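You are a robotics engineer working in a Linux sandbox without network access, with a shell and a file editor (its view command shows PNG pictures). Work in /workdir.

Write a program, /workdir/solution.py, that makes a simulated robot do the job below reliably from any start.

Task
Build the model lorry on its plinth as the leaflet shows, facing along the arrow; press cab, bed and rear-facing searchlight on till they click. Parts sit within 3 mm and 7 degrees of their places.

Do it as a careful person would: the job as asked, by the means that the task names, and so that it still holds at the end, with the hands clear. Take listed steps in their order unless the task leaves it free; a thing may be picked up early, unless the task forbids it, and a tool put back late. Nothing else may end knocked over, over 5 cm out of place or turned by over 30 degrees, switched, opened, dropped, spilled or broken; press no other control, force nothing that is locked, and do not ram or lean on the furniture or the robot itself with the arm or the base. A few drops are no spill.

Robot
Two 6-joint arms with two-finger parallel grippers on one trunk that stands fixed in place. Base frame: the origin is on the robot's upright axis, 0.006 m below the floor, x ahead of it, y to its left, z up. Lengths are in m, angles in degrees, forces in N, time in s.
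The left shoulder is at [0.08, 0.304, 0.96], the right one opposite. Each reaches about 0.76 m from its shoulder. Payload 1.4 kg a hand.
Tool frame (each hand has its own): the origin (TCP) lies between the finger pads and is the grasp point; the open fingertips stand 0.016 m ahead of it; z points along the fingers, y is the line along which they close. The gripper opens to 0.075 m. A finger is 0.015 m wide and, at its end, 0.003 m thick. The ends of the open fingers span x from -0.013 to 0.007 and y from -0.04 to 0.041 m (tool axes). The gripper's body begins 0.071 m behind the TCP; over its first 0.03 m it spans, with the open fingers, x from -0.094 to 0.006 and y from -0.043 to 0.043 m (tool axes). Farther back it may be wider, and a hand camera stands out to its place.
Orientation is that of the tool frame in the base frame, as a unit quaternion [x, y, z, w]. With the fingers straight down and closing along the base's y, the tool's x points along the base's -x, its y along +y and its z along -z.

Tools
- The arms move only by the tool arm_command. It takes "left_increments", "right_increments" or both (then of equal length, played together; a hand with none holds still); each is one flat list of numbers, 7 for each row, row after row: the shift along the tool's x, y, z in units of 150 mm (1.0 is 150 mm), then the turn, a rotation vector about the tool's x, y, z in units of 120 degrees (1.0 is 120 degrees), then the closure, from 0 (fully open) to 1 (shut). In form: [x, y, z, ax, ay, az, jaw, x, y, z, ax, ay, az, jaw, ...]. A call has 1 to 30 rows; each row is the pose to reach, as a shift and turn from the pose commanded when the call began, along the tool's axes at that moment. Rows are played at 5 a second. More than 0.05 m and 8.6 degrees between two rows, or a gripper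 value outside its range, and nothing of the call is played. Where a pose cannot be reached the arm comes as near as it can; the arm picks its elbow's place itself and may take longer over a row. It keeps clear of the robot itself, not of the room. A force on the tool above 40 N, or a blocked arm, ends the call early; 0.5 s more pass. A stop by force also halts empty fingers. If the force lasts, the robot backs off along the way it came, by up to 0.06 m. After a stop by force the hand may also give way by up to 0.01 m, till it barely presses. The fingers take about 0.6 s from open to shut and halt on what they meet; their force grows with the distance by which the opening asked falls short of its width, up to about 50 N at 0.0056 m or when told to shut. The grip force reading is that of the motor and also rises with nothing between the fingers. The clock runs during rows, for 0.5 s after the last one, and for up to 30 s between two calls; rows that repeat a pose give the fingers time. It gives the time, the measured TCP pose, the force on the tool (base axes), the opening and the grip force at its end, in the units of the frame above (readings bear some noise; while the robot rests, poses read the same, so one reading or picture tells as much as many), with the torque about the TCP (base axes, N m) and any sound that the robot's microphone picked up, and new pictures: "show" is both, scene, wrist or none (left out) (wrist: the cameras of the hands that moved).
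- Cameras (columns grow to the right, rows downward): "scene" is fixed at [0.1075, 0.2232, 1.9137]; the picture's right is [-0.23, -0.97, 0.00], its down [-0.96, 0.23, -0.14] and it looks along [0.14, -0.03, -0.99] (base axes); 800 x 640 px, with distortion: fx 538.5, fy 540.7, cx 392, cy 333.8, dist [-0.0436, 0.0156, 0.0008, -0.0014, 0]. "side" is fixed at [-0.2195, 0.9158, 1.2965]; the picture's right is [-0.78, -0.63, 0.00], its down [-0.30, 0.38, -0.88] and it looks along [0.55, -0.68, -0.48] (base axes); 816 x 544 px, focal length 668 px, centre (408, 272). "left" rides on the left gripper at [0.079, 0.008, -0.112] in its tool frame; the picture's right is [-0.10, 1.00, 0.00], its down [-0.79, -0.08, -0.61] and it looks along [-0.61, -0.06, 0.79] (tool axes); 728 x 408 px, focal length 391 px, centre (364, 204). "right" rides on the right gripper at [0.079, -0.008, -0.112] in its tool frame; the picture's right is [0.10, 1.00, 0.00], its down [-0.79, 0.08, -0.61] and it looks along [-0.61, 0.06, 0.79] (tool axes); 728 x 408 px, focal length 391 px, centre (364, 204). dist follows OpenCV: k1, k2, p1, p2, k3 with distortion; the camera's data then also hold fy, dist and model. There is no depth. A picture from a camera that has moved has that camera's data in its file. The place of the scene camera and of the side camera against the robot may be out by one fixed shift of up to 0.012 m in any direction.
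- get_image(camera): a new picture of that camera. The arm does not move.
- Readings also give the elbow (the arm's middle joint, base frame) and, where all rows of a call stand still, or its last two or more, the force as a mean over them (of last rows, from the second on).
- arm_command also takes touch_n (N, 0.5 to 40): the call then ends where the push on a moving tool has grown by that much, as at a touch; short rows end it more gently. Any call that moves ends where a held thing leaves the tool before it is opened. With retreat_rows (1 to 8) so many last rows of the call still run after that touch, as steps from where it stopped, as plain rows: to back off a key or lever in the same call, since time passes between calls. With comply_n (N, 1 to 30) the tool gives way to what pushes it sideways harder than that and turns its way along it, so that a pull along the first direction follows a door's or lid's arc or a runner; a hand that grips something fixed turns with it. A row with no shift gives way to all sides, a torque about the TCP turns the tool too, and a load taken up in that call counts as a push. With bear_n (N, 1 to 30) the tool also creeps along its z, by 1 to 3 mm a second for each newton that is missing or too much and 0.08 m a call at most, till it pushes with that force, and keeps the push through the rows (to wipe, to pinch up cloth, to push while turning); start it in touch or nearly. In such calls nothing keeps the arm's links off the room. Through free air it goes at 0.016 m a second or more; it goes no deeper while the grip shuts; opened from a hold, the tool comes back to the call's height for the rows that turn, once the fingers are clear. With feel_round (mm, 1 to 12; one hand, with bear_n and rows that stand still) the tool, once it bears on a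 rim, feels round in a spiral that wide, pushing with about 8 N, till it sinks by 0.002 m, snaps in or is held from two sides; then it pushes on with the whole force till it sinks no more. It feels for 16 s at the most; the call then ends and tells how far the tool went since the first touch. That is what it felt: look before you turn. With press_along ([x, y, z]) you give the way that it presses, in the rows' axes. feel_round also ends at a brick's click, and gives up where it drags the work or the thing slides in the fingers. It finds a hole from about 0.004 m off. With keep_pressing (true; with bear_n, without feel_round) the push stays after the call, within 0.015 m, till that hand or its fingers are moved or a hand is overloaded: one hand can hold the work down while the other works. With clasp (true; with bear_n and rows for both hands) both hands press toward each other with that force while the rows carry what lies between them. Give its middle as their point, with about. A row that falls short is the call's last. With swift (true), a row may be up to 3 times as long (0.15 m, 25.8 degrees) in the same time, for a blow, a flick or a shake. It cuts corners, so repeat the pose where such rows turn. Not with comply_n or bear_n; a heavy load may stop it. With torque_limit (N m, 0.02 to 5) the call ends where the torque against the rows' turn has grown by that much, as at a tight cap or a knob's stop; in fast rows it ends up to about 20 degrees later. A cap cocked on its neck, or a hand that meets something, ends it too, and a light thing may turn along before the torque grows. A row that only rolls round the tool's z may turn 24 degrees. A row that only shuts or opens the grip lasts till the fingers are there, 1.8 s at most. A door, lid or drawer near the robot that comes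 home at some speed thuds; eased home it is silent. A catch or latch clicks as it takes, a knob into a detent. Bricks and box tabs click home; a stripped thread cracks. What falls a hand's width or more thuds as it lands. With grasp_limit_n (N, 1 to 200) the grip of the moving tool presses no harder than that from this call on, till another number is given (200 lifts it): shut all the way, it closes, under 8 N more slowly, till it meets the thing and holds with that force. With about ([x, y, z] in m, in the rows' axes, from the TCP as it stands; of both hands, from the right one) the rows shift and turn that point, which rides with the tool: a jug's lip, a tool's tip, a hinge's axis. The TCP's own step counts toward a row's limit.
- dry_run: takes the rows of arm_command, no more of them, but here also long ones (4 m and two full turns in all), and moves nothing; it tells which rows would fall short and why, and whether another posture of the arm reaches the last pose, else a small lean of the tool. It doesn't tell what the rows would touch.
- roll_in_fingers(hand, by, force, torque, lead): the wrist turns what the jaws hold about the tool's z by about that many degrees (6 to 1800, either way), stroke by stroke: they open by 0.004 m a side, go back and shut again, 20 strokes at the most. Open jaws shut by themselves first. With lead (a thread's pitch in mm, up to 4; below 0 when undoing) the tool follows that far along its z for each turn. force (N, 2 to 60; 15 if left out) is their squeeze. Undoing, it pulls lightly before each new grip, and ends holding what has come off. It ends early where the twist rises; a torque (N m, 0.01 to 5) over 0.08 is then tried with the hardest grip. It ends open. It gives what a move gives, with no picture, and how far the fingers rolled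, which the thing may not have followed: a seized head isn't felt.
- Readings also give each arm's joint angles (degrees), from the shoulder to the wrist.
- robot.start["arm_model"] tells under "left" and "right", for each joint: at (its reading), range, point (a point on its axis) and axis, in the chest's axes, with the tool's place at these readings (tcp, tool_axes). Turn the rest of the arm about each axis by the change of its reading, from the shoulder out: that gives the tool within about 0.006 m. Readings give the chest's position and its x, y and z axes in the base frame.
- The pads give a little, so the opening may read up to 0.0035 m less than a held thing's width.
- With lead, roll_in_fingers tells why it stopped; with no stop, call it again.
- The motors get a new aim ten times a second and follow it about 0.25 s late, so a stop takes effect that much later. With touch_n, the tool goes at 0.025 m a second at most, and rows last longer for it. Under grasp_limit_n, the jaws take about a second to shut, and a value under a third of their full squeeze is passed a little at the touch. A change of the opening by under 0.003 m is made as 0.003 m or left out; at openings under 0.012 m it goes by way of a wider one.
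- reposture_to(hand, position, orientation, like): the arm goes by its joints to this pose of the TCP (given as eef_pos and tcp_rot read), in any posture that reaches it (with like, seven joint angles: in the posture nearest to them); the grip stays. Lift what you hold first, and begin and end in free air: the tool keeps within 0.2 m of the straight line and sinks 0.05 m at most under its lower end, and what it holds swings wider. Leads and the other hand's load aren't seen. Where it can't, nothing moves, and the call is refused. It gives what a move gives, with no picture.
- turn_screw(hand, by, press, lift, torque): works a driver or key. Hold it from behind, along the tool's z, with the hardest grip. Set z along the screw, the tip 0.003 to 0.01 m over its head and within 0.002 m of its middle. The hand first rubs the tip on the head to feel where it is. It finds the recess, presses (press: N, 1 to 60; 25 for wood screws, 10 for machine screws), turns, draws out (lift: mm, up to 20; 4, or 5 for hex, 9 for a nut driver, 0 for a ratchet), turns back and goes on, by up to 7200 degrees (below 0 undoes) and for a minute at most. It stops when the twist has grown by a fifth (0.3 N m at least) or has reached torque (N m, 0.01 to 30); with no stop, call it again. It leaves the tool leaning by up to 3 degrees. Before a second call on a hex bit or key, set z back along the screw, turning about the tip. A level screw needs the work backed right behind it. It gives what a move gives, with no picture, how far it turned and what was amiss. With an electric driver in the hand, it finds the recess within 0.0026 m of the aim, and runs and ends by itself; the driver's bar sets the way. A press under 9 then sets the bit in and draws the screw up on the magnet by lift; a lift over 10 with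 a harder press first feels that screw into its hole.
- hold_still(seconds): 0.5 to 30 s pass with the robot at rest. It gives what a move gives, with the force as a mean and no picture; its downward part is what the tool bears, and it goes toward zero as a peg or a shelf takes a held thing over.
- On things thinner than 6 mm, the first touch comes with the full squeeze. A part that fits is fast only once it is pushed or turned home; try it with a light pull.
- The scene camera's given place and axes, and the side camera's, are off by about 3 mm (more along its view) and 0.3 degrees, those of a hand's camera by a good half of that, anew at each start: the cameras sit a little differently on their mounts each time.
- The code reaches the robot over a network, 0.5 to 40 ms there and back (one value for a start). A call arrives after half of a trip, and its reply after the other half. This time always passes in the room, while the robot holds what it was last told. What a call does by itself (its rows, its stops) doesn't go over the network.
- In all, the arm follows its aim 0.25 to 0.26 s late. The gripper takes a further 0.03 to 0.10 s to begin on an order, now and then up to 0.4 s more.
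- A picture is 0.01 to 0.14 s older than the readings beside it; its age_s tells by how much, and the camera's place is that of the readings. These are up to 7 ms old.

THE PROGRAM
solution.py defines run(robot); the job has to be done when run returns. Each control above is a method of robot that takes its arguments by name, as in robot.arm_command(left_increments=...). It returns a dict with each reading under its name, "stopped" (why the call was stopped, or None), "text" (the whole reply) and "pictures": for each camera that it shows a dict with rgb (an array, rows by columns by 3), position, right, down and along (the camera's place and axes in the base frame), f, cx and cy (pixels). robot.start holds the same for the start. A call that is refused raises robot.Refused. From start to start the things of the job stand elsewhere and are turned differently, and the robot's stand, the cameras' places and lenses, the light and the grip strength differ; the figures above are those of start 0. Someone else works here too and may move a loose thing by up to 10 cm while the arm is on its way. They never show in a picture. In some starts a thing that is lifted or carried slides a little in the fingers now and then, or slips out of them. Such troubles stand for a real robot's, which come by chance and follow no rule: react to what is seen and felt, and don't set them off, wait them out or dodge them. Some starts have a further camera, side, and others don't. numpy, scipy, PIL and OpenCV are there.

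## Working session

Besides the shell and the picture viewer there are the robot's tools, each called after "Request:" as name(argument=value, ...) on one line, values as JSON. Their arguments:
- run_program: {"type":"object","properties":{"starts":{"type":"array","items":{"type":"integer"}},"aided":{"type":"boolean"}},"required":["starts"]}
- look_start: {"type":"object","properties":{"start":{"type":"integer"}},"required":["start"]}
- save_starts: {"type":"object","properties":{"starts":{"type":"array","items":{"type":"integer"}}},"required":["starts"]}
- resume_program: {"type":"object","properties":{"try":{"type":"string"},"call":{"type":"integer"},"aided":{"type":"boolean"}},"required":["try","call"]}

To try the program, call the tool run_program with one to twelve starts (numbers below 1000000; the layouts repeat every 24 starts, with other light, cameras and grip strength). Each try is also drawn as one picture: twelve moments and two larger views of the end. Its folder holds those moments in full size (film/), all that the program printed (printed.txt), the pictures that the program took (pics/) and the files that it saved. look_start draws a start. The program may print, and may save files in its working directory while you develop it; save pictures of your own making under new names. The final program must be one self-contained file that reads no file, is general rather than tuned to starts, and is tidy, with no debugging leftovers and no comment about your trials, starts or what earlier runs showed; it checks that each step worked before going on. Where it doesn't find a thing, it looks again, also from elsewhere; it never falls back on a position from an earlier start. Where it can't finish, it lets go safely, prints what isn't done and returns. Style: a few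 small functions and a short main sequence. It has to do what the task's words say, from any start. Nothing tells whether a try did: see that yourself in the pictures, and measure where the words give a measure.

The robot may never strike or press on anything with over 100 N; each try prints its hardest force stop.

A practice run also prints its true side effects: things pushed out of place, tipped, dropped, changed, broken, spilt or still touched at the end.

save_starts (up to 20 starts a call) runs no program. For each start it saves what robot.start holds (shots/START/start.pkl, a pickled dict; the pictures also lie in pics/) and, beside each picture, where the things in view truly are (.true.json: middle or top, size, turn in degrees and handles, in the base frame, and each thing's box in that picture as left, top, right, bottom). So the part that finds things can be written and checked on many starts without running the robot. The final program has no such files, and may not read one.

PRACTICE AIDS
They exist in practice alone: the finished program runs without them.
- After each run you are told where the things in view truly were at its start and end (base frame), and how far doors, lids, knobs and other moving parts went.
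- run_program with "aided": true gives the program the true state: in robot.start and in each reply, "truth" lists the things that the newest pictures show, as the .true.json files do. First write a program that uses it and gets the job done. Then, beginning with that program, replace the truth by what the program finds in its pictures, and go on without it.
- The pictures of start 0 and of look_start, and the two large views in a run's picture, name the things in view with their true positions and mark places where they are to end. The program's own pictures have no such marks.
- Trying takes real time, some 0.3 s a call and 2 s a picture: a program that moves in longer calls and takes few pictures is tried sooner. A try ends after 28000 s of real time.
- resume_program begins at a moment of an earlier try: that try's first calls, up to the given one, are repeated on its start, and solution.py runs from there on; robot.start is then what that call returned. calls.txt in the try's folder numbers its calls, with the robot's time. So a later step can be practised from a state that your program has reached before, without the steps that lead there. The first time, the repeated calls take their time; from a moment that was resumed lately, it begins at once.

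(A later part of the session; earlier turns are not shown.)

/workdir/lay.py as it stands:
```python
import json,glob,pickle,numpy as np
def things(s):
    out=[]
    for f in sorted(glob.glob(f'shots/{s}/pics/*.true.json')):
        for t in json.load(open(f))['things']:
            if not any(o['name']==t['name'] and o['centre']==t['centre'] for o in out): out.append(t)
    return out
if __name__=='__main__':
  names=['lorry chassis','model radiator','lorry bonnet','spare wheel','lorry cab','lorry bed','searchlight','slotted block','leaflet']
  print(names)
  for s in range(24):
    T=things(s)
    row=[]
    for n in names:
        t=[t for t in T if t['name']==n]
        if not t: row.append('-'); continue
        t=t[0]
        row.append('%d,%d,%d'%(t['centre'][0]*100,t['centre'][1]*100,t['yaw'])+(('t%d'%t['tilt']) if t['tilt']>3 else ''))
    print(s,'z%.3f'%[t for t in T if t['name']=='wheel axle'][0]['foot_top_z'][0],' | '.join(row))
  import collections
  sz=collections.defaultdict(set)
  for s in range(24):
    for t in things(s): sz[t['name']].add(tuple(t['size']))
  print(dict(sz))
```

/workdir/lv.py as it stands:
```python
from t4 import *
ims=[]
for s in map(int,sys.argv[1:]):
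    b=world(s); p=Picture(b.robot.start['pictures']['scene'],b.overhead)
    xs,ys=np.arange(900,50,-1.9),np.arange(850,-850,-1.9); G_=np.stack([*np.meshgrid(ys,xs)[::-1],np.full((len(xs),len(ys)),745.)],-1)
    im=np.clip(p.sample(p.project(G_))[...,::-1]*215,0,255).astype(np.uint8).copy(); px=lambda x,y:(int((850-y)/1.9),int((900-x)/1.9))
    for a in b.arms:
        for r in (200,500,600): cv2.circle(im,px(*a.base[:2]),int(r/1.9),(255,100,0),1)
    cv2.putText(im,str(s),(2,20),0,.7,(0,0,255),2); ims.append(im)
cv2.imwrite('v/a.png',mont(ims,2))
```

```bash
cd /workdir && cat src/g_plan.py; cat t4b.py t4.py
```

```text
# ---------------------------------------------------------------- planning

FINGER_SKINS = [(Shape(f.solids[:2]).skin(6), Shape(f.solids[2:]).skin(16)) for f in FINGERS]
HAND_SKINS = [Shape([solid]).skin(20) for solid in HAND.solids]
LIMB_SKINS = {k: shape.skin(40) for k, shape in LIMBS.items()}
LIMB_SKINS[1] = LIMB_SKINS[1][LIMB_SKINS[1][:, 2] > 150]
GAZES = np.array([turn(Z, yaw) @ turn(Y, 90 + down) @ turn(Z, roll) for yaw, down, roll
                  in itertools.product(range(0, 360, 15), range(15, 86, 10), (0, 120, 150, 180, 210, 240))])


def hand_pieces(tools, gaps):
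    """The hand as (points, poses, padding) pieces."""
    pieces = [(points, tools, 4) for points in HAND_SKINS]
    for (tip, root), s in zip(FINGER_SKINS, (1, -1)):
        poses = tools.copy()
        poses[:, :3, 3] += s * np.reshape(gaps, (-1, 1)) / 2 * tools[:, :3, 1]
        pieces += [(tip, poses, 0), (root, poses, 2)]
    return pieces


def least_gaps(pieces, obstacles, floor, enough):
    """For each pose, how near the pieces come to the obstacles and the floor, up to `enough`."""
    least = np.full(len(pieces[0][1]), float(enough))
    obstacles = [(shape, inv(T)) for shape, T in obstacles]
    for points, poses, padding in pieces:
        middle = (points.min(0) + points.max(0)) / 2
        middles, radius = poses[:, :3] @ np.r_[middle, 1], norm(points - middle, axis=1).max() + padding
        least = np.minimum(least, (poses[:, 2, :3] @ points.T).min(1) + poses[:, 2, 3] - floor - padding)
        for shape, back in obstacles:
            near = shape.hull.box_distance(apply(back, middles)) - radius < np.where(least > -8, least, -np.inf)
            if near.any():
                local = back @ poses[near]
                there = points @ local[:, :3, :3].transpose(0, 2, 1) + local[:, None, :3, 3]
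                least[near] = np.minimum(least[near], shape.distance(there, least[near, None] + padding).min(1) - padding)
    return least


def clearance(bench, arm, joints, gaps, without=(), enough=30):
    """How far the arm, with what it holds, stays from everything else in each posture."""
    links = link_poses(arm.base, joints)
    held = [each for thing in bench.on(arm) if thing not in without for each in (thing, *bench.on(thing))]
    pieces = hand_pieces(links[-1], gaps) + [(points, links[k], 10) for k, points in LIMB_SKINS.items()]
    pieces += [(skin_of(thing.kind), links[-1] @ inv(arm.T) @ thing.T, 0) for thing in held]
    return least_gaps(pieces, bench.bodies([arm, *held, *without]), bench.table.T[2, 3], enough)


@functools.cache
def skin_of(kind):
    return kind.shape.skin(10)


@functools.cache
def grips_of(kind):
    """The grips in which the hand touches the part with its pads alone."""
    tools, widths = np.array([g.tool for g in kind.grips]), np.array([g.width for g in kind.grips])
    room = np.min([least_gaps(hand_pieces(tools, widths + more), [(kind.shape, SAME)], -np.inf, 3) for more in (6, 13)], 0)
    return [Grip(g.tool, g.width, g.cost + 3 - r) for g, r in zip(kind.grips, room) if r > 0.9]


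def strain(arm, tools):
    """A cost that grows toward the ends of the joints' ranges and is infinite beyond."""
    room = arm.room(joints_for(arm.base, tools)) - (3, 4, 14, 2, 3, 4)
    return np.where(room > 0, (6, 6, 24, 6, 6, 6) / (np.abs(room) + (2, 2, 5, 2, 2, 2)), np.inf).sum(-1)


def grip_strain(arm, tools):
    """The strain of working at these poses, with room to lift and to draw back, plus a cost for leaning."""
    cost = (np.degrees(np.arccos(np.clip(-tools[..., 2, 2], -1, 1))) / 30) ** 2
    cost[cost > 8] = np.inf
    some = np.isfinite(cost)
    cost[some] += np.max([strain(arm, T) for T in (tools[some], shift(0, 0, 25) @ tools[some], tools[some] @ shift(0, 0, -25))], 0)
    return cost


def grip_costs(bench, thing, places, holds):
    """For each (arm, grip), the least cost of holding the thing at one of these places, and which place that is."""
    costs = np.full((len(holds), len(places)), np.inf)
    for arm in bench.arms:
        rows = np.array([k for k, hold in enumerate(holds) if hold[0] is arm], int)
        if len(rows):
            tools = places @ np.array([holds[k][1].tool for k in rows])[:, None]
            cost = grip_strain(arm, tools)
            some = np.isfinite(cost) & (cost <= cost.min(1, keepdims=True) + 4)
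            gaps = np.array([holds[k][1].opening for k in rows])[np.nonzero(some)[0]]
            room = np.min([clearance(bench, arm, joints_for(arm.base, tools[some] @ shift(0, 0, -back)), gaps, [thing, *bench.arms], 15)
                           for back in (0, 25)], 0)
            cost[some] += np.where(room > 0.9, 8 / np.maximum(room, 0.9), np.inf)
            costs[rows] = np.where(some, cost, np.inf) + [[holds[k][1].cost] for k in rows]
    return costs.min(1), places[costs.argmin(1)]


def free_places(bench, thing):
    """Poses in which the thing could stand on bare table for a while, and a cost for the unsteady or cramped ones."""
    random, rests = np.random.default_rng(0), []
    for rest in thing.kind.rests:
        extent = np.ptp(apply(rest, thing.shape.hull.points), axis=0)
        if extent[2] < 4 * extent[:2].min() and (rest is thing.kind.rests[0] or np.abs(rest[2, :3]).max() > 0.9999):
            rests.append((rest, 0.3 * (extent[2] / extent[:2].min()) ** 2))
    spots = random.uniform((200, -600, 0), (680, 600, 360), (6000, 3))
    places = np.array([shift(x, y, bench.table.T[2, 3]) @ turn(Z, yaw) @ rest for (x, y, yaw), (rest, _) in zip(spots, itertools.cycle(rests))])
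    costs, (members, _) = np.resize([cost for _, cost in rests], len(places)), bench.group(thing)
    points = np.concatenate([apply(local, shape.skin(25)) for shape, local in members])
    beyond = (bench.ground @ places[:, [0, 1, 3]] @ np.c_[points, np.ones(len(points))].T).max((1, 2))
    room = least_gaps([(points, places, 0)], bench.bodies([thing, *bench.on(thing), *bench.arms]), -np.inf, 60)
    free = np.nonzero((room > 16) & (beyond < 10))[0][:max(300, 250000 // len(thing.kind.twins) // len(grips_of(thing.kind)))]
    return places[free], costs[free] + 30 / room[free] + norm(places[free, :3, 3] - thing.centre, axis=1) / 400


def rough_costs(bench, thing, places):
    """Like grip_costs for every place and hold, but with the table as the only obstacle."""
    grips = grips_of(thing.kind)
    costs = np.full((len(places), len(bench.arms), len(grips)), np.inf)
    _, examples, rest = np.unique(places[:, 2].round(3), axis=0, return_index=True, return_inverse=True)
    for twin in thing.kind.twins:
        tools = twin @ np.array([grip.tool for grip in grips])
        pieces = hand_pieces((places[examples, None] @ tools).reshape(-1, 4, 4), [grip.opening for grip in grips] * len(examples))
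        room = least_gaps(pieces, [], bench.table.T[2, 3], 15).reshape(len(examples), -1)[rest.ravel()]
        p, g = np.nonzero(room > 0.9)
        for k, arm in enumerate(bench.arms):
            costs[p, k, g] = np.minimum(costs[p, k, g], grip_strain(arm, places[p] @ tools[g]) + 8 / room[p, g])
    return (costs + [grip.cost + 0.3 for grip in grips]).reshape(len(places), costs.shape[1] * len(grips))


class Move:
    """An arm takes a thing that lies at `start` in a grip and brings it to `end`."""

    def __init__(self, hold, start, end, final):
        (self.arm, self.grip), self.start, self.end, self.final = hold, start, end, final


def holds_of(bench, thing):
    return list(itertools.product(bench.arms, grips_of(thing.kind)))


def pick_costs(bench, thing):
    """Like grip_costs where the thing is now; a board can rock in its slot to suit the fingers."""
    twins, holds = thing.kind.twins, holds_of(bench, thing)
    costs, starts = grip_costs(bench, thing, thing.T @ twins, holds)
    for rock in (-12, -8, -4, 4, 8, 12) if thing.parent is bench["slotted block"] else ():
        cost, rocked = grip_costs(bench, thing, thing.T @ shift(0, 0, -9) @ turn(X, rock) @ shift(0, 0, 9) @ twins, holds)
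        better = cost + abs(rock) / 2 < costs
        costs[better], starts[better] = cost[better] + abs(rock) / 2, rocked[better]
    return costs, starts


def plan(bench, thing, goal, regrip_cost=4):
    """The first move on the easiest way to the goal, which may set the thing down to change grip or hand."""
    twins, holds = thing.kind.twins, holds_of(bench, thing)
    (first, starts), (last, ends) = pick_costs(bench, thing), grip_costs(bench, thing, goal @ twins, holds)
    direct = (first + last).argmin()
    bound = first[direct] + last[direct]
    if bound > first.min() + last.min() + regrip_cost + 4:
        places, stay = free_places(bench, thing)
        costs = rough_costs(bench, thing, places)
        checked = {}
        while len(places) and len(checked) < 150:
            total, stops = cheapest_chain(first, costs, stay + regrip_cost, last)
            if total >= bound:
                break
            if all(stop in checked for stop in stops):
                trace("plan", thing, total, [(holds[k], places[p]) for p, k in stops])
                return Move(holds[stops[0][1]], starts[stops[0][1]], checked[stops[0]], False)
            for p, k in set(stops) - set(checked):
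                (costs[p, k],), (checked[p, k],) = grip_costs(bench, thing, places[p] @ twins, [holds[k]])
    if not np.isfinite(bound):
        raise Trouble(f"no way to bring the {thing.name} to its place")
    trace("plan", thing, bound, [(holds[direct], ends[direct])])
    return Move(holds[direct], starts[direct], ends[direct], True)


def plan_shift(bench, thing, seats):
    """The move to bare table from where the thing, or what it carries, will best go to these seats; None if none helps."""
    holds, (first, starts), (places, stay) = holds_of(bench, thing), pick_costs(bench, thing), free_places(bench, thing)
    guess = stay + (first + rough_costs(bench, thing, places)).min(1)
    for seat in seats:
        guess += seat.effort(rough_costs(bench, seat.part, places @ inv(thing.T) @ seat.part.T), seat.outlook(bench)[1])
    best = np.inf, None
    for rank, p in enumerate(np.argsort(guess)[:min(np.isfinite(guess).sum(), 150)]):
        if best[0] < guess[p] + rank / 5:
            break
        costs, ends = grip_costs(bench, thing, places[p] @ thing.kind.twins, holds)
        k = (first + costs).argmin()
        with supposing({thing: (bench.table, inv(bench.table.T) @ places[p])}):
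            total = first[k] + costs[k] + stay[p] + sum(seat.effort(*seat.outlook(bench)) for seat in seats)
        if total < best[0]:
            best = total, Move(holds[k], starts[k], ends[k], False)
    trace("SHIFT", thing.name, best[0], rank if np.isfinite(guess).any() else None)
    return best[1]


def plan_touch(bench, spot):
    """The arm and the tool pose in which shut fingertips best press down on the origin of the spot."""
    tip, choices = np.array(list(itertools.product((-7, 5), (-3, 3), [16]))), []
    for lean, yaw in itertools.product(range(-40, 41, 10), range(0, 360, 30)):
        tool = turn(X, lean) @ turn(Y, 180) @ turn(Z, yaw)
        ends = apply(tool, tip)
        choices.append((spot @ shift(*-ends[ends[:, 2] < ends[:, 2].min() + 0.5].mean(0)) @ tool, 2 * abs(np.sin(np.radians(yaw)))))
    tools, costs = np.array([tool for tool, _ in choices]), []
    for arm in bench.arms:
        room = clearance(bench, arm, joints_for(arm.base, shift(0, 0, 6) @ tools), 0, bench.arms, 6)
        costs.append(grip_strain(arm, tools) + [cost for _, cost in choices] + np.where(room > 1.5, 30 / np.maximum(room, 1), np.inf))
    side, best = np.unravel_index(np.argmin(costs), np.shape(costs))
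    if not np.isfinite(costs[side][best]):
        raise Trouble("no hand reaches the place to press")
    return bench.arms[side], tools[best]


def cheapest_chain(first, costs, stay, last):
    """The cheapest way by one to three places, and the (place, hold) pairs at which it sets down and takes up."""
    best, holding, steps = (np.inf, []), first, []
    for _ in range(3):
        arriving = holding + costs
        leaving = (arriving.min(1) + stay)[:, None] + costs
        holding = leaving.min(0)
        steps.append((arriving.argmin(1), leaving.argmin(0)))
        hold, stops = (holding + last).argmin(), []
        for arrived_with, left_from in steps[::-1]:
            place = left_from[hold]
            stops = [(place, arrived_with[place]), (place, hold)] + stops
            hold = arrived_with[place]
        best = min(best, ((holding + last).min(), stops))
    return best


def route(bench, arm, goal, margin=18):
    """Joint angles along a clear way to the goal; near its ends it may be as tight as they are."""
    start = arm.joints
    tight = np.minimum(clearance(bench, arm, np.array([start, goal]), arm.gap), margin) - 1.5
    random, best = np.random.default_rng(0), (-np.inf, None)
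    for attempt in range(70):
        rise = min(attempt, 4) * 40 if attempt < 5 else random.uniform(20, 200)
        vias = []
        for end, other in ((start, goal), (goal, start)):
            aside = random.normal(size=3) * (attempt >= 5) * min(4 * attempt, 70)
            via = joints_for(arm.base, shift(*aside[:2], rise) @ link_poses(arm.base, end)[-1])
            via += (other - end) * random.uniform(0, 0.6, 6) * (random.random(6) < 0.3 * (attempt >= 12))
            vias.append(np.clip(via, LIMITS[0] + (0.1, 0.1, 0.3, 0.1, 0.1, 0.1), LIMITS[1] - 0.07) if attempt else end)
        corners = [start, *vias, goal]
        path = np.concatenate([np.linspace(a, b, int(np.abs((b - a) * (1, 1, 1, 0.7, 0.6, 0.45)).max() / 0.04) + 2)[1:]
                               for a, b in zip(corners, corners[1:])])
        places = link_poses(arm.base, np.r_[[start], path])[-1][:, :3, 3]
        wanted = np.min([t + 0.15 * norm(places[1:] - end, axis=1) for t, end in zip(tight, places[[0, -1]])], 0)
        slack = (clearance(bench, arm, path, arm.gap, enough=margin) - np.minimum(wanted, margin)).min()
        best = max(best, (slack, path), key=lambda pair: pair[0])
        if best[0] >= -0.005 * margin * attempt:
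            return best[1]
    raise Trouble(f"no clear way for the {arm.side} arm")


def way_out(bench, arm, tool, ways):
    """The nearest pose on one of the straight ways from the tool pose at which the arm has room to travel."""
    best, lengths = (-np.inf, tool), np.arange(0, 80, 5)
    for rank, way in enumerate(ways):
        tools = np.array([shift(*way * length) @ tool for length in lengths])
        joints = joints_for(arm.base, tools)
        room = clearance(bench, arm, joints, arm.gap, enough=14)
        in_reach = (arm.room(joints) > (0, 0, 8, 0, 0, 0)).all(1)
        fine = np.cumprod((in_reach & (room > min(room[0], 3) - 1)) | ((lengths <= 15) & (rank == 0)))
        worth = np.where(fine, room - 0.02 * np.abs(lengths - 25) - rank, -np.inf)
        best = max(best, (worth.max(), tools[worth.argmax()]), key=lambda pair: pair[0])
    return best[1]


def viewpoints(bench, arm, points, distance, prefer, margin=20, without=(), unlike=()):
    """Postures, best first, from which the hand's camera sees the points; `prefer` gives a cost for each direction of view."""
    target, mount = points.mean(0), arm.camera.local
    tools = np.concatenate([shift(*target) @ GAZES @ shift(0, 0, -distance * k) @ turn(Y, 25) @ shift(*-mount[:3, 3]) for k in (1, 1.25, 1.5, 1.75)])
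    cost = np.concatenate([prefer(GAZES[:, :3, 2]) + k for k in (0, 1.5, 3, 4.5)]) + strain(arm, tools)
    joints, order = joints_for(arm.base, tools), np.zeros(0, int)
    cost += 0.4 * np.abs(joints - arm.joints).max(1) + tools[:, 2, 2] + sum(12 * np.exp(-norm(joints - other, axis=1)) for other in unlike)
    for some in np.array_split(np.argsort(cost)[:np.isfinite(cost).sum()], 10):
        if len(order) < 40 and len(some):
            order = np.r_[order, some[clearance(bench, arm, joints[some], arm.gap, enough=margin) >= margin]][:40]
    others = bench.bodies([arm, *without])
    for k in order:
        eye = (tools[k] @ mount)[:3, 3]
        reach = norm(points - eye, axis=1)
        cost[k] += 6 * np.mean(cast(others, eye, (points - eye) / reach[:, None])[0] < reach - 3)
    return joints[order[np.argsort(cost[order])]]


from t4 import *
for s in map(int,sys.argv[1:]):
    b=world(s); out=[]; t0=time.time(); seats=leaflet_steps(b); bl=b['slotted block']
    def sh(t,ss):
        m=plan_shift(b,t,ss); out.append('[%s %.0f r%s %s]'%(t.name[:3],G[-1][1],G[-1][2],m and '%d/%d'%apart(t.T,m.end)))
        if m: t.attach(b.table,m.end,lying(1,1))
    for x in seats[3:]:
        if x.part.parent is b.table and x.outlook(b)[0].min()>pick_costs(b,x.part)[0].min()+6: sh(x.part,[x])
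    for x in seats:
        t=x.part; g=x.T
        if x is seats[9] and max(y.effort(*y.outlook(b)) for y in seats[9:12])>21: sh(bl,seats[9:12])
        if t.parent:
          try:
            m=plan(b,t,g); _,c,ch=G[-1]; lean=lambda T:np.degrees(np.arccos(-T[2,2].clip(-1,1))); h=ch[-1][0]
            if c>10: out.append('%s %s%d/%d'%(t.name[:3],''.join(x[0][0].side[0] for x in ch[:1]+ch[1::2]),c,lean((m.end if m.final else grip_costs(b,t,g@t.kind.twins,[h])[1][0])@h[1].tool)+.5)+('*' if h[1].width==9 else ''))
          except Trouble as e: out.append(t.name[:3]+' FAIL%.0f,%.0f'%tuple(c.min() for c in x.outlook(b)))
        t.attach(x.carrier,g,lying(1,1))
    print(s,'%ds'%(time.time()-t0),' '.join(out),flush=True)
import dev
from dev import *
from lay import things
class R: pass
G=[]
dev.trace=lambda k,*a:G.append(a)
NM={'axle':'wheel axle','chassis':'lorry chassis','bed':'lorry bed','cab':'lorry cab','bonnet':'lorry bonnet','radiator':'model radiator'}
PL={5:(490,-90,78),13:(489,64,94),14:(437,245,85),22:(545,-45,85)}
def world(s):
    r=R(); r.start=pickle.load(open(f'shots/{s}/start.pkl','rb')); b=Bench(r); p=Picture(r.start['pictures']['scene'],b.overhead); TT=things(s)
    bl=b['slotted block']
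    for t,y in zip(b.things[-3:],(-36,0,36)): t.attach(bl,shift(0,y,22),lying(1,1))
    for t in b.things[:-3]:
        tr=[x for x in TT if x['name']==NM.get(t.name,t.name)]; z=b.table.T[2,3]
        if t.name=='plinth' and s in PL: t.attach(b.table,shift(*PL[s][:2],z)@turn(Z,PL[s][2])@t.kind.rests[0],lying(1,1))
        elif t.name in('plinth','leaflet','slotted block') or not tr: b.find(p,t,t.kind.rests[:1],least=.2)
        else: x=tr[0]; TT.remove(x); t.attach(b.table,shift(x['centre'][0]*1000,x['centre'][1]*1000,z)@turn(Z,x['yaw']+180)@t.kind.rests[0],lying(1,1))
    b.ground=ConvexHull(np.concatenate([apply(t.T,t.shape.hull.points) for t in b.things if t.parent])[:,:2]).equations
    return b
if __name__=='__main__':
  for s in map(int,sys.argv[1:]):
    b=world(s); P=b['plinth'].T; C=P@shift(0,0,39.7); B=C@shift(-58); out=[]; t0=time.time()
    seq=[(t,P@shift(x,0,21)) for t,x in zip(b.all('axle'),AXLES[::-1])]+[(b['chassis'],C),(b['bonnet'],C@shift(76)),(b['radiator'],C@shift(107.6)),(b['cab'],C@shift(28.35)),(b['bed'],B),(b['spare wheel'],B@shift(-18.7,0,23.7))]
    seq+=[(t,B@shift(2.7,y,30.7)) for t,y in zip(b.all('side board'),(-40.2,40.2))]+[(b['tail board'],B@shift(-54.1,0,30.7)@turn(Z,90)),(b['searchlight'],B@shift(23.5,0,32.1))]
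    for t,g in seq:
        if t.parent:
          try:
            m=plan(b,t,g); _,c,ch=G[-1]; lean=lambda T:np.degrees(np.arccos(-T[2,2].clip(-1,1))); h=ch[-1][0]
            out.append('%s %s%d/%d'%(t.name[:3],''.join(x[0][0].side[0] for x in ch[:1]+ch[1::2]),c,lean((m.end if m.final else grip_costs(b,t,g@t.kind.twins,[h])[1][0])@h[1].tool)+.5))
          except Trouble as e:
            H=list(itertools.product(b.arms,grips_of(t.kind))); out.append(t.name[:3]+' FAIL%.0f,%.0f'%tuple(grip_costs(b,t,T@t.kind.twins,H)[0].min() for T in (t.T,g)))
        t.attach(b['plinth'],g,lying(1,1))
    print(s,'%ds'%(time.time()-t0),' '.join(out),flush=True)
```

```bash
cd /workdir && cat src/b_parts.py; cat tracer.py; cat ed.py build.py
```

```text
# ---------------------------------------------------------------- the things

TABLE = np.array([0.92, 0.92, 0.92])
GREEN, WOOD, BLACK, IRON = (0.42, 0.56, 0.35), (1.08, 0.9, 0.68), (0.24, 0.24, 0.24), (0.33, 0.33, 0.32)
FELT, BROWN, OAK, GREY = (0.76, 0.72, 0.65), (0.6, 0.4, 0.33), (0.82, 0.6, 0.4), (0.68, 0.72, 0.72)
WHITE, CREAM, BRASS, GLASS = (1.2, 1.2, 1.2), (1.15, 1.13, 0.98), (0.9, 0.7, 0.35), (0.95, 1.08, 1.2)
RED, BLUE, SHADE = (0.9, 0.3, 0.28), (0.33, 0.52, 1.0), (0.15, 0.25, 0.12)
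AXLES = (78, -38, -86)
PLINTH_TOP = 12.5
WIDEST = 75.0
HALF_TURN = (SAME, turn(Z, 180))
LEAFLET_INK = """12232222222232122320 11111211122111221012 10021101221002110012 25675133711787103711
                 14311244423645214565 11112221122211134443 21113210131101221123 11411117111342111511
                 11466236543762153421 22464355555554255531 21132311131133111111 12541113112799268772
                 26651136415975269782 46672355521211111111"""


class Kind:
    """A shape, the sides it can lie on, the poses that look the same, and the ways to grip it."""

    def __init__(self, name, solids, ups=(Z,), twins=(SAME,), grips=()):
        self.name, self.shape, self.twins = name, Shape(solids), np.array(twins)
        self.rests = [self.resting(np.array(up) / norm(up)) for up in ups]
        self.grips = grips

    def resting(self, up):
        axis = np.cross(up, Z) if abs(up[2]) < 1 else X
        T = turn(axis / norm(axis), np.degrees(np.arccos(up[2])))
        x, y, _ = apply(T, self.shape.hull.centre)
        return shift(-x, -y, -apply(T, self.shape.hull.points)[:, 2].min()) @ T


class Grip:
    def __init__(self, tool, width, cost):
        self.tool, self.width, self.cost, self.opening = tool, width, cost, min(width + 13, WIDEST)


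def pinches(point, axis, width, depth, cost=0.0, leans=np.arange(-180, 180, 7.5)):
    """Grips that close along the axis, with the fingertips `depth` beyond the point."""
    inward = X if axis[2] else -Z
    square = pose(np.c_[np.cross(axis, inward), axis, inward])
    return [Grip(shift(*point) @ turn(axis, lean) @ square @ side @ shift(1, 0, depth - 16), width, cost)
            for lean in leans for side in HALF_TURN]


def plinth():
    solids = [rounded(both(139.7), both(67.7), (-PLINTH_TOP, -0.2), 3.9, BROWN), box(both(134), both(62), (-0.2, 0), FELT),
              box((-5, 24.8), both(4.1, 44), (0, 0.1), WHITE), prism([(24.8, 33.8), (24.8, 54.2), (45.2, 44)], (0, 0.1), WHITE)]
    for x, s in itertools.product(AXLES, (1, -1)):
        solids += [box(both(16.7, x), (s * 50.1, s * 53.9), (0, 3.1), WOOD)]
        solids += [box((x + k * 12.9, x + k * 16.7), (s * 35.1, s * 50.1), (0, 3.1), WOOD) for k in (1, -1)]
    return Kind("plinth", solids)


def axle():
    solids = [lathe([(5.9, -27), (5.9, 27)], BLACK, turn(X, 90))]
    for T in (turn(X, 90), turn(X, -90)):
        solids += [lathe([(9.4, 27), (9.4, 35.2)], BLACK, T), lathe([(18.5, 35.2), (21, 37.7), (21, 46.4), (18.5, 49)], BLACK, T)]
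    twins = [side @ turn(Y, a) for side in HALF_TURN for a in range(0, 360, 10)]
    return Kind("axle", solids, (Z, Y), twins, pinches((0, 0, 0), X, 12, 12, leans=range(-50, 51, 10))[::2])


def chassis():
    solids = [rounded((-111.8, 118.4), both(25.05), (-13.6, 0), 1.65, IRON), box((118.4, 124), both(39.8), (-11.6, -5.3), IRON)]
    solids += [tenon(both(long, x), both(wide), (0, 8.1), 1.45, WOOD)
               for x, long, wide in ((-58, 30.1, 8.05), (28.3, 8.05, 14.05), (75.9, 12.05, 7.05), (107.4, 2.55, 11.05))]
    wing = [(12.3, -8.1), (48.4, -8), (61.3, 3.9), (78.45, 9), (96.7, 4.8), (106.3, -6.1)]
    for s in (1, -1):
        solids += [Solid([(x, s * y, z - d) for x, z in ends for y in (25, 50) for d in (0, 1.75)], GREEN)
                   for ends in zip(wing, wing[1:])]
        solids += [box((x + k * 6.9, x + k * 13.1), (s * 15.2, s * 25.2), (-25, -13.6), BLACK) for x in AXLES for k in (1, -1)]
    grips = pinches((-2, 0, -6.3), Y, 50, 7) + pinches((3, 0, -5.5), Y, 50, 4, 1) + pinches((28.35, 0, 4), X, 16, 1.5, 5)
    return Kind("chassis", solids, (Z, -Z), grips=grips)


def bonnet():
    solids = [rounded(both(23.5), both(19.95), (0, 35.7), 5.2, GREEN), box(both(22), both(0.8), (35.7, 36.1), IRON),
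              box(both(12.2), both(7.2), (-0.1, 0), SHADE)]
    solids += [box(both(0.8, 5 * k), (s * 19.95, s * 20.15), (11.4, 25.6), BLACK) for k in range(-3, 4) for s in (1, -1)]
    grips = pinches((0, 0, 23), Y, 40, 7) + pinches((0, 0, 23), X, 47, 7) + pinches((0, 0, 17.9), Z, 36, 8, 1)
    grips += pinches((0, 0, 27), Y, 40, 3, 2, range(-52, 53, 4)) + pinches((0, 0, 27), X, 47, 3, 2, range(-52, 53, 4))
    return Kind("bonnet", solids, (Z, X, Y, -Z), HALF_TURN, grips)


def radiator():
    solids = [rounded(both(7.1), both(21.1), (0, 40.3), 3.3, GREEN), lathe([(2.6, 40.3), (2.6, 42.8)], BRASS, facets=12),
              box((7.1, 7.4), both(15), (5.3, 33.8), (0.5, 0.5, 0.5))]
    for T in (shift(0, y, 25.8) @ turn(Y, 90) for y in both(26)):
        solids += [lathe([(5.1, 1.3), (5.1, 9.8)], BLACK, T, 12), lathe([(4.9, 9.8), (4.9, 10.3)], CREAM, T, 12)]
    grips = pinches((-1, 0, 35.5), Y, 42.2, 3.5) + pinches((5, 0, 25.8), Y, 62.2, 9, 1) + pinches((0, 0, 26), X, 14.8, 8)
    grips += [grip for y in both(27) for grip in pinches((5.6, y, 25.8), X, 9, 3, 9)]
    return Kind("radiator", solids, (Z, X, (-1, 0, 0.15), -Z), grips=grips)


def cab():
    solids = [rounded(both(23), both(29), (0, 62.2), 3.1, GREEN), rounded((-24.1, 27), both(29.5), (61.2, 66), 2.2, IRON),
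              box(both(8.2), both(14.2), (-0.1, 0), SHADE)]
    for s in (1, -1):
        solids += [box((-10.2, 16.7), (s * 29, s * 29.2), (37.9, 57.3), GLASS), box((23, 23.2), (s * 1.5, s * 24.2), (40, 57), GLASS)]
        solids += [prism([(0, 10.5), (-2.9, 0), (2.9, 0)], both(0.2), RED, shift(3, s * 29, 20) @ turn(X, 90) @ turn(Z, a))
                   for a in range(0, 360, 72)]
    grips = pinches((0, 0, 36), Y, 59, 10) + pinches((-8, 0, 44), Y, 59, 7, 1) + pinches((1.5, 0, 56), X, 51.2, 8, 2)
    grips += pinches((-13, 0, 33), Z, 66.2, 7, 3)
    return Kind("cab", solids, ((-1, 0, 0.07), Z, X, Y, -Y, -Z), grips=grips)


def bed():
    solids = [box(both(59.5), both(47.15), (11.5, 16.1), WOOD), box((54.1, 59.6), both(46.95), (16.1, 50), GREEN),
              box(both(52.5), both(23.3), (0, 11.5), BLACK), box(both(11.85, 23.65), both(11.85), (16.1, 32), GREEN),
              tenon(both(5, 23.65), both(5), (32, 40.4), 1.4, WOOD), lathe([(4, 16.1), (4, 32.5), (2.8, 34.5)], WOOD, shift(-18.55), 12)]
    posts = [(x, y) for x in ((46.05, 54.1), (-48.4, -40.5)) for y in ((34.45, 37.15), (43.4, 47.05))]
    posts += [((-59.5, -48.4), (34.3, 47.05)), ((-59.5, -57.15), (26.5, 34.3)), ((-50.85, -48.4), (26.5, 34.3))]
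    solids += [box(x, s * np.array(y), (16.1, 32.15), BLACK) for x, y in posts for s in (1, -1)]
    grips = pinches((23.5, 0, 27), Y, 24, 7) + pinches((23.5, 0, 27), X, 24, 7) + pinches((0, 0, 5), Y, 47, 3, 2)
    return Kind("bed", solids, (Z, (0.16, 0, -1)), grips=grips)


def spare():
    solids = [lathe([(20.2, -5), (20.8, -4.4), (20.8, 4.4), (20.2, 5)], BLACK), lathe([(12.1, -5.1), (12.1, 5.1)], GREEN),
              lathe([(6, -6.9), (6, 6.9)], GREEN, facets=12), lathe([(4.6, -7), (4.6, 7)], (0.1, 0.14, 0.08), facets=12)]
    twins = [turn(Z, a) @ turn(X, b) for a in range(0, 360, 12) for b in (0, 180)]
    grips = pinches((0, 0, 0), Y, 42, 3, 0, range(-60, 61, 10)) + pinches((0, 0, 2), Y, 42, 1, 2, range(-60, 61, 4))
    return Kind("spare wheel", solids, (Z, X), twins, grips[::2])


def board(name, length):
    grips = pinches((0, 0, 6), Y, 5, 6, leans=range(-60, 61, 10))[::2] + pinches((0, 0, 0), Z, 28, 1, 1)
    grips += pinches((0, 0, 9), X, length, 4, 3, range(-60, 61, 10))[::2] if length < WIDEST else []
    half = tenon(both(length / 2), both(2.5), (0, 14), 1.5, GREEN).points
    return Kind(name, [Solid([*half, *-half], GREEN)], (Y, Z), [*HALF_TURN, turn(X, 180), turn(Y, 180)], grips)


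def searchlight():
    drum = shift(0, 0, 38.3) @ turn(Y, -50.5)
    solids = [rounded(both(12.05), both(12.05), (0, 12.3), 1.8, GREY), box(both(4.7), both(21), (12.3, 15.5), GREY),
              lathe([(16.6, -8.7), (16.6, 13.3)], GREY, drum), lathe([(17.15, 12.8), (17.15, 13.8)], BRASS, drum),
              lathe([(15.15, 13.3), (15.15, 13.85)], CREAM, drum), box(both(5.1), both(5.1), (-0.1, 0), IRON)]
    solids += [box(both(4.7), (s * 18, s * 21), (15.5, 43.2), GREY) for s in (1, -1)]
    grips = pinches((0, 0, 29), Y, 42, 10) + pinches((0, 0, 6), X, 24, 4, 2)
    return Kind("searchlight", solids, ((-1, 0, 0.13), Z, (1, 0, 0.4), (0, 1, 0.2), (0, -1, 0.2)), grips=grips)


def block():
    ribs = [box(both(30), (y + s * 3.45, y + s * 10.8), (8, 17.3), OAK) for y in (-36, 0, 36) for s in (1, -1)]
    grips = pinches((0, 0, 11), X, 60, 6) + [grip for y in both(45.5) for grip in pinches((0, y, 8.5), X, 60, 2.5, 1)]
    return Kind("slotted block", [box(both(30), both(50), (0, 8), OAK)] + ribs, grips=grips)


def leaflet():
    return Kind("leaflet", [box((0, 300), both(210), (-3, 0), WHITE)], ((0.885, 0, 0.466),))


def bottle():
    return Kind("paint bottle", [lathe([(28, 0), (28, 100), (15, 120)], BLUE), lathe([(28.2, 25), (28.2, 80)], (1, 1.05, 1.2)),
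                                 lathe([(16, 120), (16, 142)], WHITE)])


import pickle,os,time,traceback
np.set_printoptions(precision=1,suppress=True,linewidth=200)
class _D: log=None; n=0; b=None; t0=time.time(); calls=0; sim=0; moves=[]
DEG=np.array([1,1,1,57.3,57.3,57.3])
def _w(*a): print('%4d %4d'%(_D.calls,time.time()-_D.t0),*a,file=_D.log,flush=True)
def _ov(p,bodies,others,label):
    pts,n,c=outline(p,list(bodies),list(others),most=400); uv=p.project(pts); H,W=p.rgb.shape[:2]
    if not len(uv): return
    x0,y0=np.maximum(uv.min(0)-25,0).astype(int); x1,y1=np.minimum(uv.max(0)+25,[W,H]).astype(int); s=min(400/(x1-x0),300/(y1-y0))
    im=cv2.resize(np.clip(np.maximum(p.rgb[y0:y1,x0:x1,::-1],0)**.8*215,0,255).astype(np.uint8),None,fx=s,fy=s,interpolation=cv2.INTER_CUBIC)
    for u,v in (uv-[x0,y0]+.5)*s-.5: cv2.circle(im,(int(round(u*8)),int(round(v*8))),3,(0,0,255),-1,cv2.LINE_AA,3)
    im=im[::-1,::-1].copy(); cv2.putText(im,label,(2,14),0,.5,(255,0,0),2); _D.n+=1; cv2.imwrite('ov/%04d_%03d.jpg'%(_D.calls,_D.n),im)
def state(b):
    F=b.belief.frames
    return dict(cov=b.belief.cov,frames=[(F.index(f.parent) if f.parent else None,f.local) for f in F],ground=b.ground,
      arms=[{k:v for k,v in a.__dict__.items() if isinstance(v,(np.ndarray,float,int,list))} for a in b.arms])
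def trace(k,*a):
    if k=='see':
        p,t,f,o=a; _w('  see',getattr(p.frame.parent,'side','scene')[0],t.name,'%.2f'%f.score,int(f.count),between(t.T,f.T)*DEG); _ov(p,[(s,f.T@L) for s,L in o[0]],o[1],'%d %s %.2f'%(_D.calls,t.name,f.score))
    elif k=='find':
        p,t,T,s,g=a; _w('  find',getattr(p.frame.parent,'side','scene')[0],t.name,' '.join('%.2f'%x for x in sorted([x[1] for x in g])[::-1][:3]),T[:3,3],T[2,:3]); _ov(p,[(t.shape,T)],[],'%d F %s %.2f'%(_D.calls,t.name,s))
    elif k=='snap': _D.b=a[0]; pickle.dump((a[1],state(a[0])),open('ov/%04d.pkl'%_D.calls,'wb'))
    elif k=='plan': _w('PLAN',a[0].name,'%.1f'%a[1],[(h[0].side[0],h[1].width,round(np.degrees(np.arccos(np.clip(-(T@h[1].tool)[2,2],-1,1))))) for h,T in a[2]])
    elif k=='note': r=a[0]; _D.moves.append((_D.calls,r.side,r.read,r.aim,np.r_[a[1][r.side+'_wrist_force'],a[1][r.side+'_torque']],r.bias,r.friction,r.gap))
    elif k=='settle': _w('    settle',a[0])
    elif k=='data': _D.moves.append(a)
    else: _w(k,*[round(float(x),2) if isinstance(x,(float,np.floating)) else x for x in a])
class _R:
    def __init__(s,r): s.r=r; s.start=r.start; s.Refused=r.Refused
    def __getattr__(s,n):
        def f(**k):
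            _D.calls+=1; r=getattr(s.r,n)(**k); _D.last=r
            if n!='get_image':
                x=[l for l in r['text'].split('\n') if not l.startswith(('time','left_','right_','chest')) and 'joints allow' not in l]
                if x: _w('  !!',' / '.join(x)[:300])
            return r
        return f
_run=run
def run(robot):
    os.makedirs('ov',exist_ok=True); _D.log=open('log.txt','w')
    try: _run(_R(robot))
    except Exception: _w(traceback.format_exc()); print(traceback.format_exc().split('\n')[-2])
    _w('END cpu',round(time.process_time())); pickle.dump(_D.moves,open('data.pkl','wb'))
def sub(f,*pairs):
    f='/workdir/src/'+f if not f.startswith('/') else f
    import glob; f=glob.glob(f+'*')[0]; s=open(f).read()
    for a,b in zip(pairs[::2],pairs[1::2]):
        if isinstance(a,tuple):
            i=s.index(a[0]); j=s.index(a[1],i+1) if a[1] else len(s); s=s[:i]+b+s[j:]
        else:
            assert a in s,a; s=s.replace(a,b)
    open(f,'w').write(s)
import glob,sys,re
# build.py [experiment.py | final]
src=''.join(open(f).read() for f in sorted(glob.glob('/workdir/src/[a-z]_*.py')))
arg=sys.argv[1] if len(sys.argv)>1 else ''
if arg=='final': src=re.sub(r'^ *trace\(.*\n','',src,flags=re.M).rstrip()+'\n'
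else: src+='\n\n'+(open(arg).read() if arg else '')+'\n\n'+open('/workdir/tracer.py').read()
compile(src,'s','exec'); open('/workdir/solution.py','w').write(src); print(src.count('\n'),'lines')
```

```bash
cd /workdir && grep -n "^def \|^class \|    def " src/a_geo.py src/c_vision.py | cut -c1-150; sed -n '/^class Fit/,/^class Search/p' src/c_vision.py; sed -n '/^def between/,/^class /p' src/a_geo.py | head -50
```

```text
src/a_geo.py:25:def pose(rotation=np.eye(3), place=(0, 0, 0)):
src/a_geo.py:31:def shift(x=0.0, y=0.0, z=0.0):
src/a_geo.py:35:def rot(vector):
src/a_geo.py:39:def turn(axis, degrees):
src/a_geo.py:43:def inv(T):
src/a_geo.py:47:def apply(T, points):
src/a_geo.py:51:def rotvec(R):
src/a_geo.py:59:def nudged(T, step):
src/a_geo.py:64:def between(A, B):
src/a_geo.py:69:def apart(A, B):
src/a_geo.py:74:def lever(arm):
src/a_geo.py:81:def spread(mm, degrees):
src/a_geo.py:86:def lying(mm, degrees):
src/a_geo.py:93:class Solid:
src/a_geo.py:96:    def __init__(self, points, colour):
src/a_geo.py:108:    def box_distance(self, points):
src/a_geo.py:112:    def distance(self, points):
src/a_geo.py:119:class Shape:
src/a_geo.py:120:    def __init__(self, solids):
src/a_geo.py:126:    def distance(self, points, within):
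src/a_geo.py:134:    def skin(self, spacing):
src/a_geo.py:149:def box(x, y, z, colour, T=SAME):
src/a_geo.py:153:def both(half, middle=0.0):
src/a_geo.py:157:def tenon(x, y, z, bevel, colour):
src/a_geo.py:162:def rounded(x, y, z, radius, colour):
src/a_geo.py:169:def lathe(profile, colour, T=SAME, facets=20):
src/a_geo.py:175:def prism(outline, z, colour, T=SAME):
src/a_geo.py:179:def cast(bodies, eye, rays):
src/a_geo.py:184:    def towards(solid, origin, dirs):
src/c_vision.py:3:class Picture:
src/c_vision.py:6:    def __init__(self, data, frame=None):
src/c_vision.py:20:    def T(self):
src/c_vision.py:24:    def eye(self):
src/c_vision.py:27:    def taken_from(self, T):
src/c_vision.py:33:    def distort(self, p):
src/c_vision.py:40:    def project(self, points):
src/c_vision.py:45:    def rays(self, pixels):
src/c_vision.py:52:    def on_level(self, pixels, z):
src/c_vision.py:56:    def inside(self, pixels, margin=4):
src/c_vision.py:59:    def sample(self, pixels):
src/c_vision.py:63:def tone(rgb):
src/c_vision.py:69:def likeness(a, b):
src/c_vision.py:74:class Search:
src/c_vision.py:77:    def __init__(self, picture, members, others):
src/c_vision.py:87:    def sight(self, points):
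src/c_vision.py:91:    def at(self, sights):
src/c_vision.py:97:    def pattern(self, T, count):
src/c_vision.py:119:    def sights(self, points, T, steps):
src/c_vision.py:127:    def scores(self, pattern, T, steps):
src/c_vision.py:133:    def polish(self, T):
src/c_vision.py:137:    def climb(self, T, cov, tries=500):
src/c_vision.py:149:    def sweep(self, rest, spots, count):
src/c_vision.py:169:class LeafletSearch(Search):
src/c_vision.py:172:    def pattern(self, T, count):
src/c_vision.py:177:    def scores(self, pattern, T, steps):
src/c_vision.py:184:    def polish(self, T):
src/c_vision.py:189:def outline(picture, bodies, others, most=700):
src/c_vision.py:216:def edge_scores(picture, pixels, normal, colours, reach):
src/c_vision.py:233:class Edges:
src/c_vision.py:236:    def __init__(self, picture, members, T, others, most=700):
src/c_vision.py:244:class Fit:
src/c_vision.py:248:    def __init__(self, picture, members, guess, cov, others):
src/c_vision.py:265:    def explore(self, J, score, worth, strayed):
src/c_vision.py:271:        def index(steps):
src/c_vision.py:274:        def ranked(steps):
src/c_vision.py:293:    def descend(self, J, score, offset, worth, step, strayed):
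class Fit:
    """Refines the pose T of members from their edges in a picture; the score is the share of them that it finds."""
    TRIALS = np.random.default_rng(1).normal(size=(1500, 6)) * np.linspace(0, 1.6, 1500)[:, None] ** 0.5

    def __init__(self, picture, members, guess, cov, others):
        self.T, self.cov, self.score, self.count = guess, cov, 0.0, 0
        self.info, self.prior = np.zeros((6, 6)), np.linalg.inv(cov)
        for _ in range(4):
            edges = Edges(picture, members, self.T, others)
            J, strayed = edges.motion, between(guess, self.T)
            if len(J) < 12:
                self.score = 0.0
                return
            reach = int(np.clip(4 * np.sqrt(np.percentile(((J @ cov) * J).sum(1), 90)) + 2, 3, 45))
            score, offset = edge_scores(picture, edges.pixels, edges.normal, edges.colours, reach)
            some = slice(None, None, len(J) // 250 + 1)
            step = self.explore(J[some], score[some], edges.worth[some], strayed) if reach > 4 else np.zeros(6)
            step = self.descend(J, score, offset, edges.worth, step, strayed)
            if np.mean((J @ step) ** 2) < 0.64:
                break

    def explore(self, J, score, worth, strayed):
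        """The best of many trial steps, each drawn toward the edges near it."""
        reach, rows, prior = score.shape[1] // 2 + 8, np.arange(len(J)), 0.001 * self.prior
        score = np.pad(np.minimum(2 * score, 1), ((0, 0), (8, 8))).astype(np.float32)
        places, squares = np.arange(-reach, reach + 1, dtype=np.float32), (J[:, :, None] * J[:, None]).reshape(-1, 36)

        def index(steps):
            return rows, np.clip(np.rint(steps @ J.T).astype(int) + reach, 0, 2 * reach)

        def ranked(steps):
            return steps[np.argsort((((steps + strayed) @ prior) * (steps + strayed)).sum(1) - votes[index(steps)].sum(1))]

        best, settled = np.zeros(6), 0
        for widest in (max(reach / 5 - 1.5, 1.5), 1.5):
            steps = best + self.TRIALS @ np.linalg.cholesky(np.linalg.inv(self.prior + settled)).T
            for width in np.geomspace(widest, 1, 4):
                kernel, spring = np.exp(-0.5 * ((places - places[:, None]) / width) ** 2), 2 * width ** 2 * prior
                votes = score @ kernel + 1e-6
                votes, target = np.minimum(votes, 1) * worth[:, None] / worth.sum(), (score * places) @ kernel / votes
                steps = ranked(steps)[:40]
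                for _ in range(2):
                    at = index(steps)
                    pull = (votes[at] * target[at]) @ J - spring @ strayed
                    steps = np.linalg.solve((votes[at] @ squares).reshape(-1, 6, 6) + spring, pull[..., None])[..., 0]
            best = ranked(np.r_[steps, [best]])[0]
            settled = 2 * (votes[index(best)] @ squares).reshape(6, 6)
        return best

    def descend(self, J, score, offset, worth, step, strayed):
        rows = np.arange(len(J))
        for width in np.geomspace(1.6, 0.8, 6):
            miss = offset - (J @ step)[:, None]
            vote = score / (1 + (miss / width) ** 2) ** 2
            best = vote.argmax(1)
            weight = vote[rows, best] * min(1, 300 / len(J))
            self.info = (J.T * weight) @ J
            self.cov = np.linalg.inv(self.info + self.prior)
            step = self.cov @ ((J.T * weight) @ offset[rows, best] - self.prior @ strayed)
        self.T, self.count = nudged(self.T, step), worth.sum()
        self.score = np.average(np.minimum(3 * (score / (1 + (miss / 1.2) ** 4)).max(1), 1), weights=worth)
        return step


def between(A, B):
    """The step that nudges A to B."""
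    return np.r_[B[:3, 3] - A[:3, 3], rotvec(B[:3, :3] @ A[:3, :3].T)]


def apart(A, B):
    step = between(A, B)
    return norm(step[:3]), np.degrees(norm(step[3:]))


def lever(arm):
    """Maps a step about one point to the same motion about a point that lies `arm` farther on."""
    M = np.eye(6)
    M[:3, 3:] = np.cross(np.eye(3), arm).T
    return M


def spread(mm, degrees):
    """Covariance of a step with these standard deviations."""
    return np.diag(np.r_[np.ones(3) * mm, np.ones(3) * np.radians(degrees)] ** 2)


def lying(mm, degrees):
    """Uncertainty of a thing that lies on something level."""
    return spread((mm, mm, 0.5), (1, 1, degrees))


# ---------------------------------------------------------------- shapes

class Solid:
```

```bash
cd /workdir && python3 lv.py 4 7 11 15 && echo ok
```

```text
ok
```

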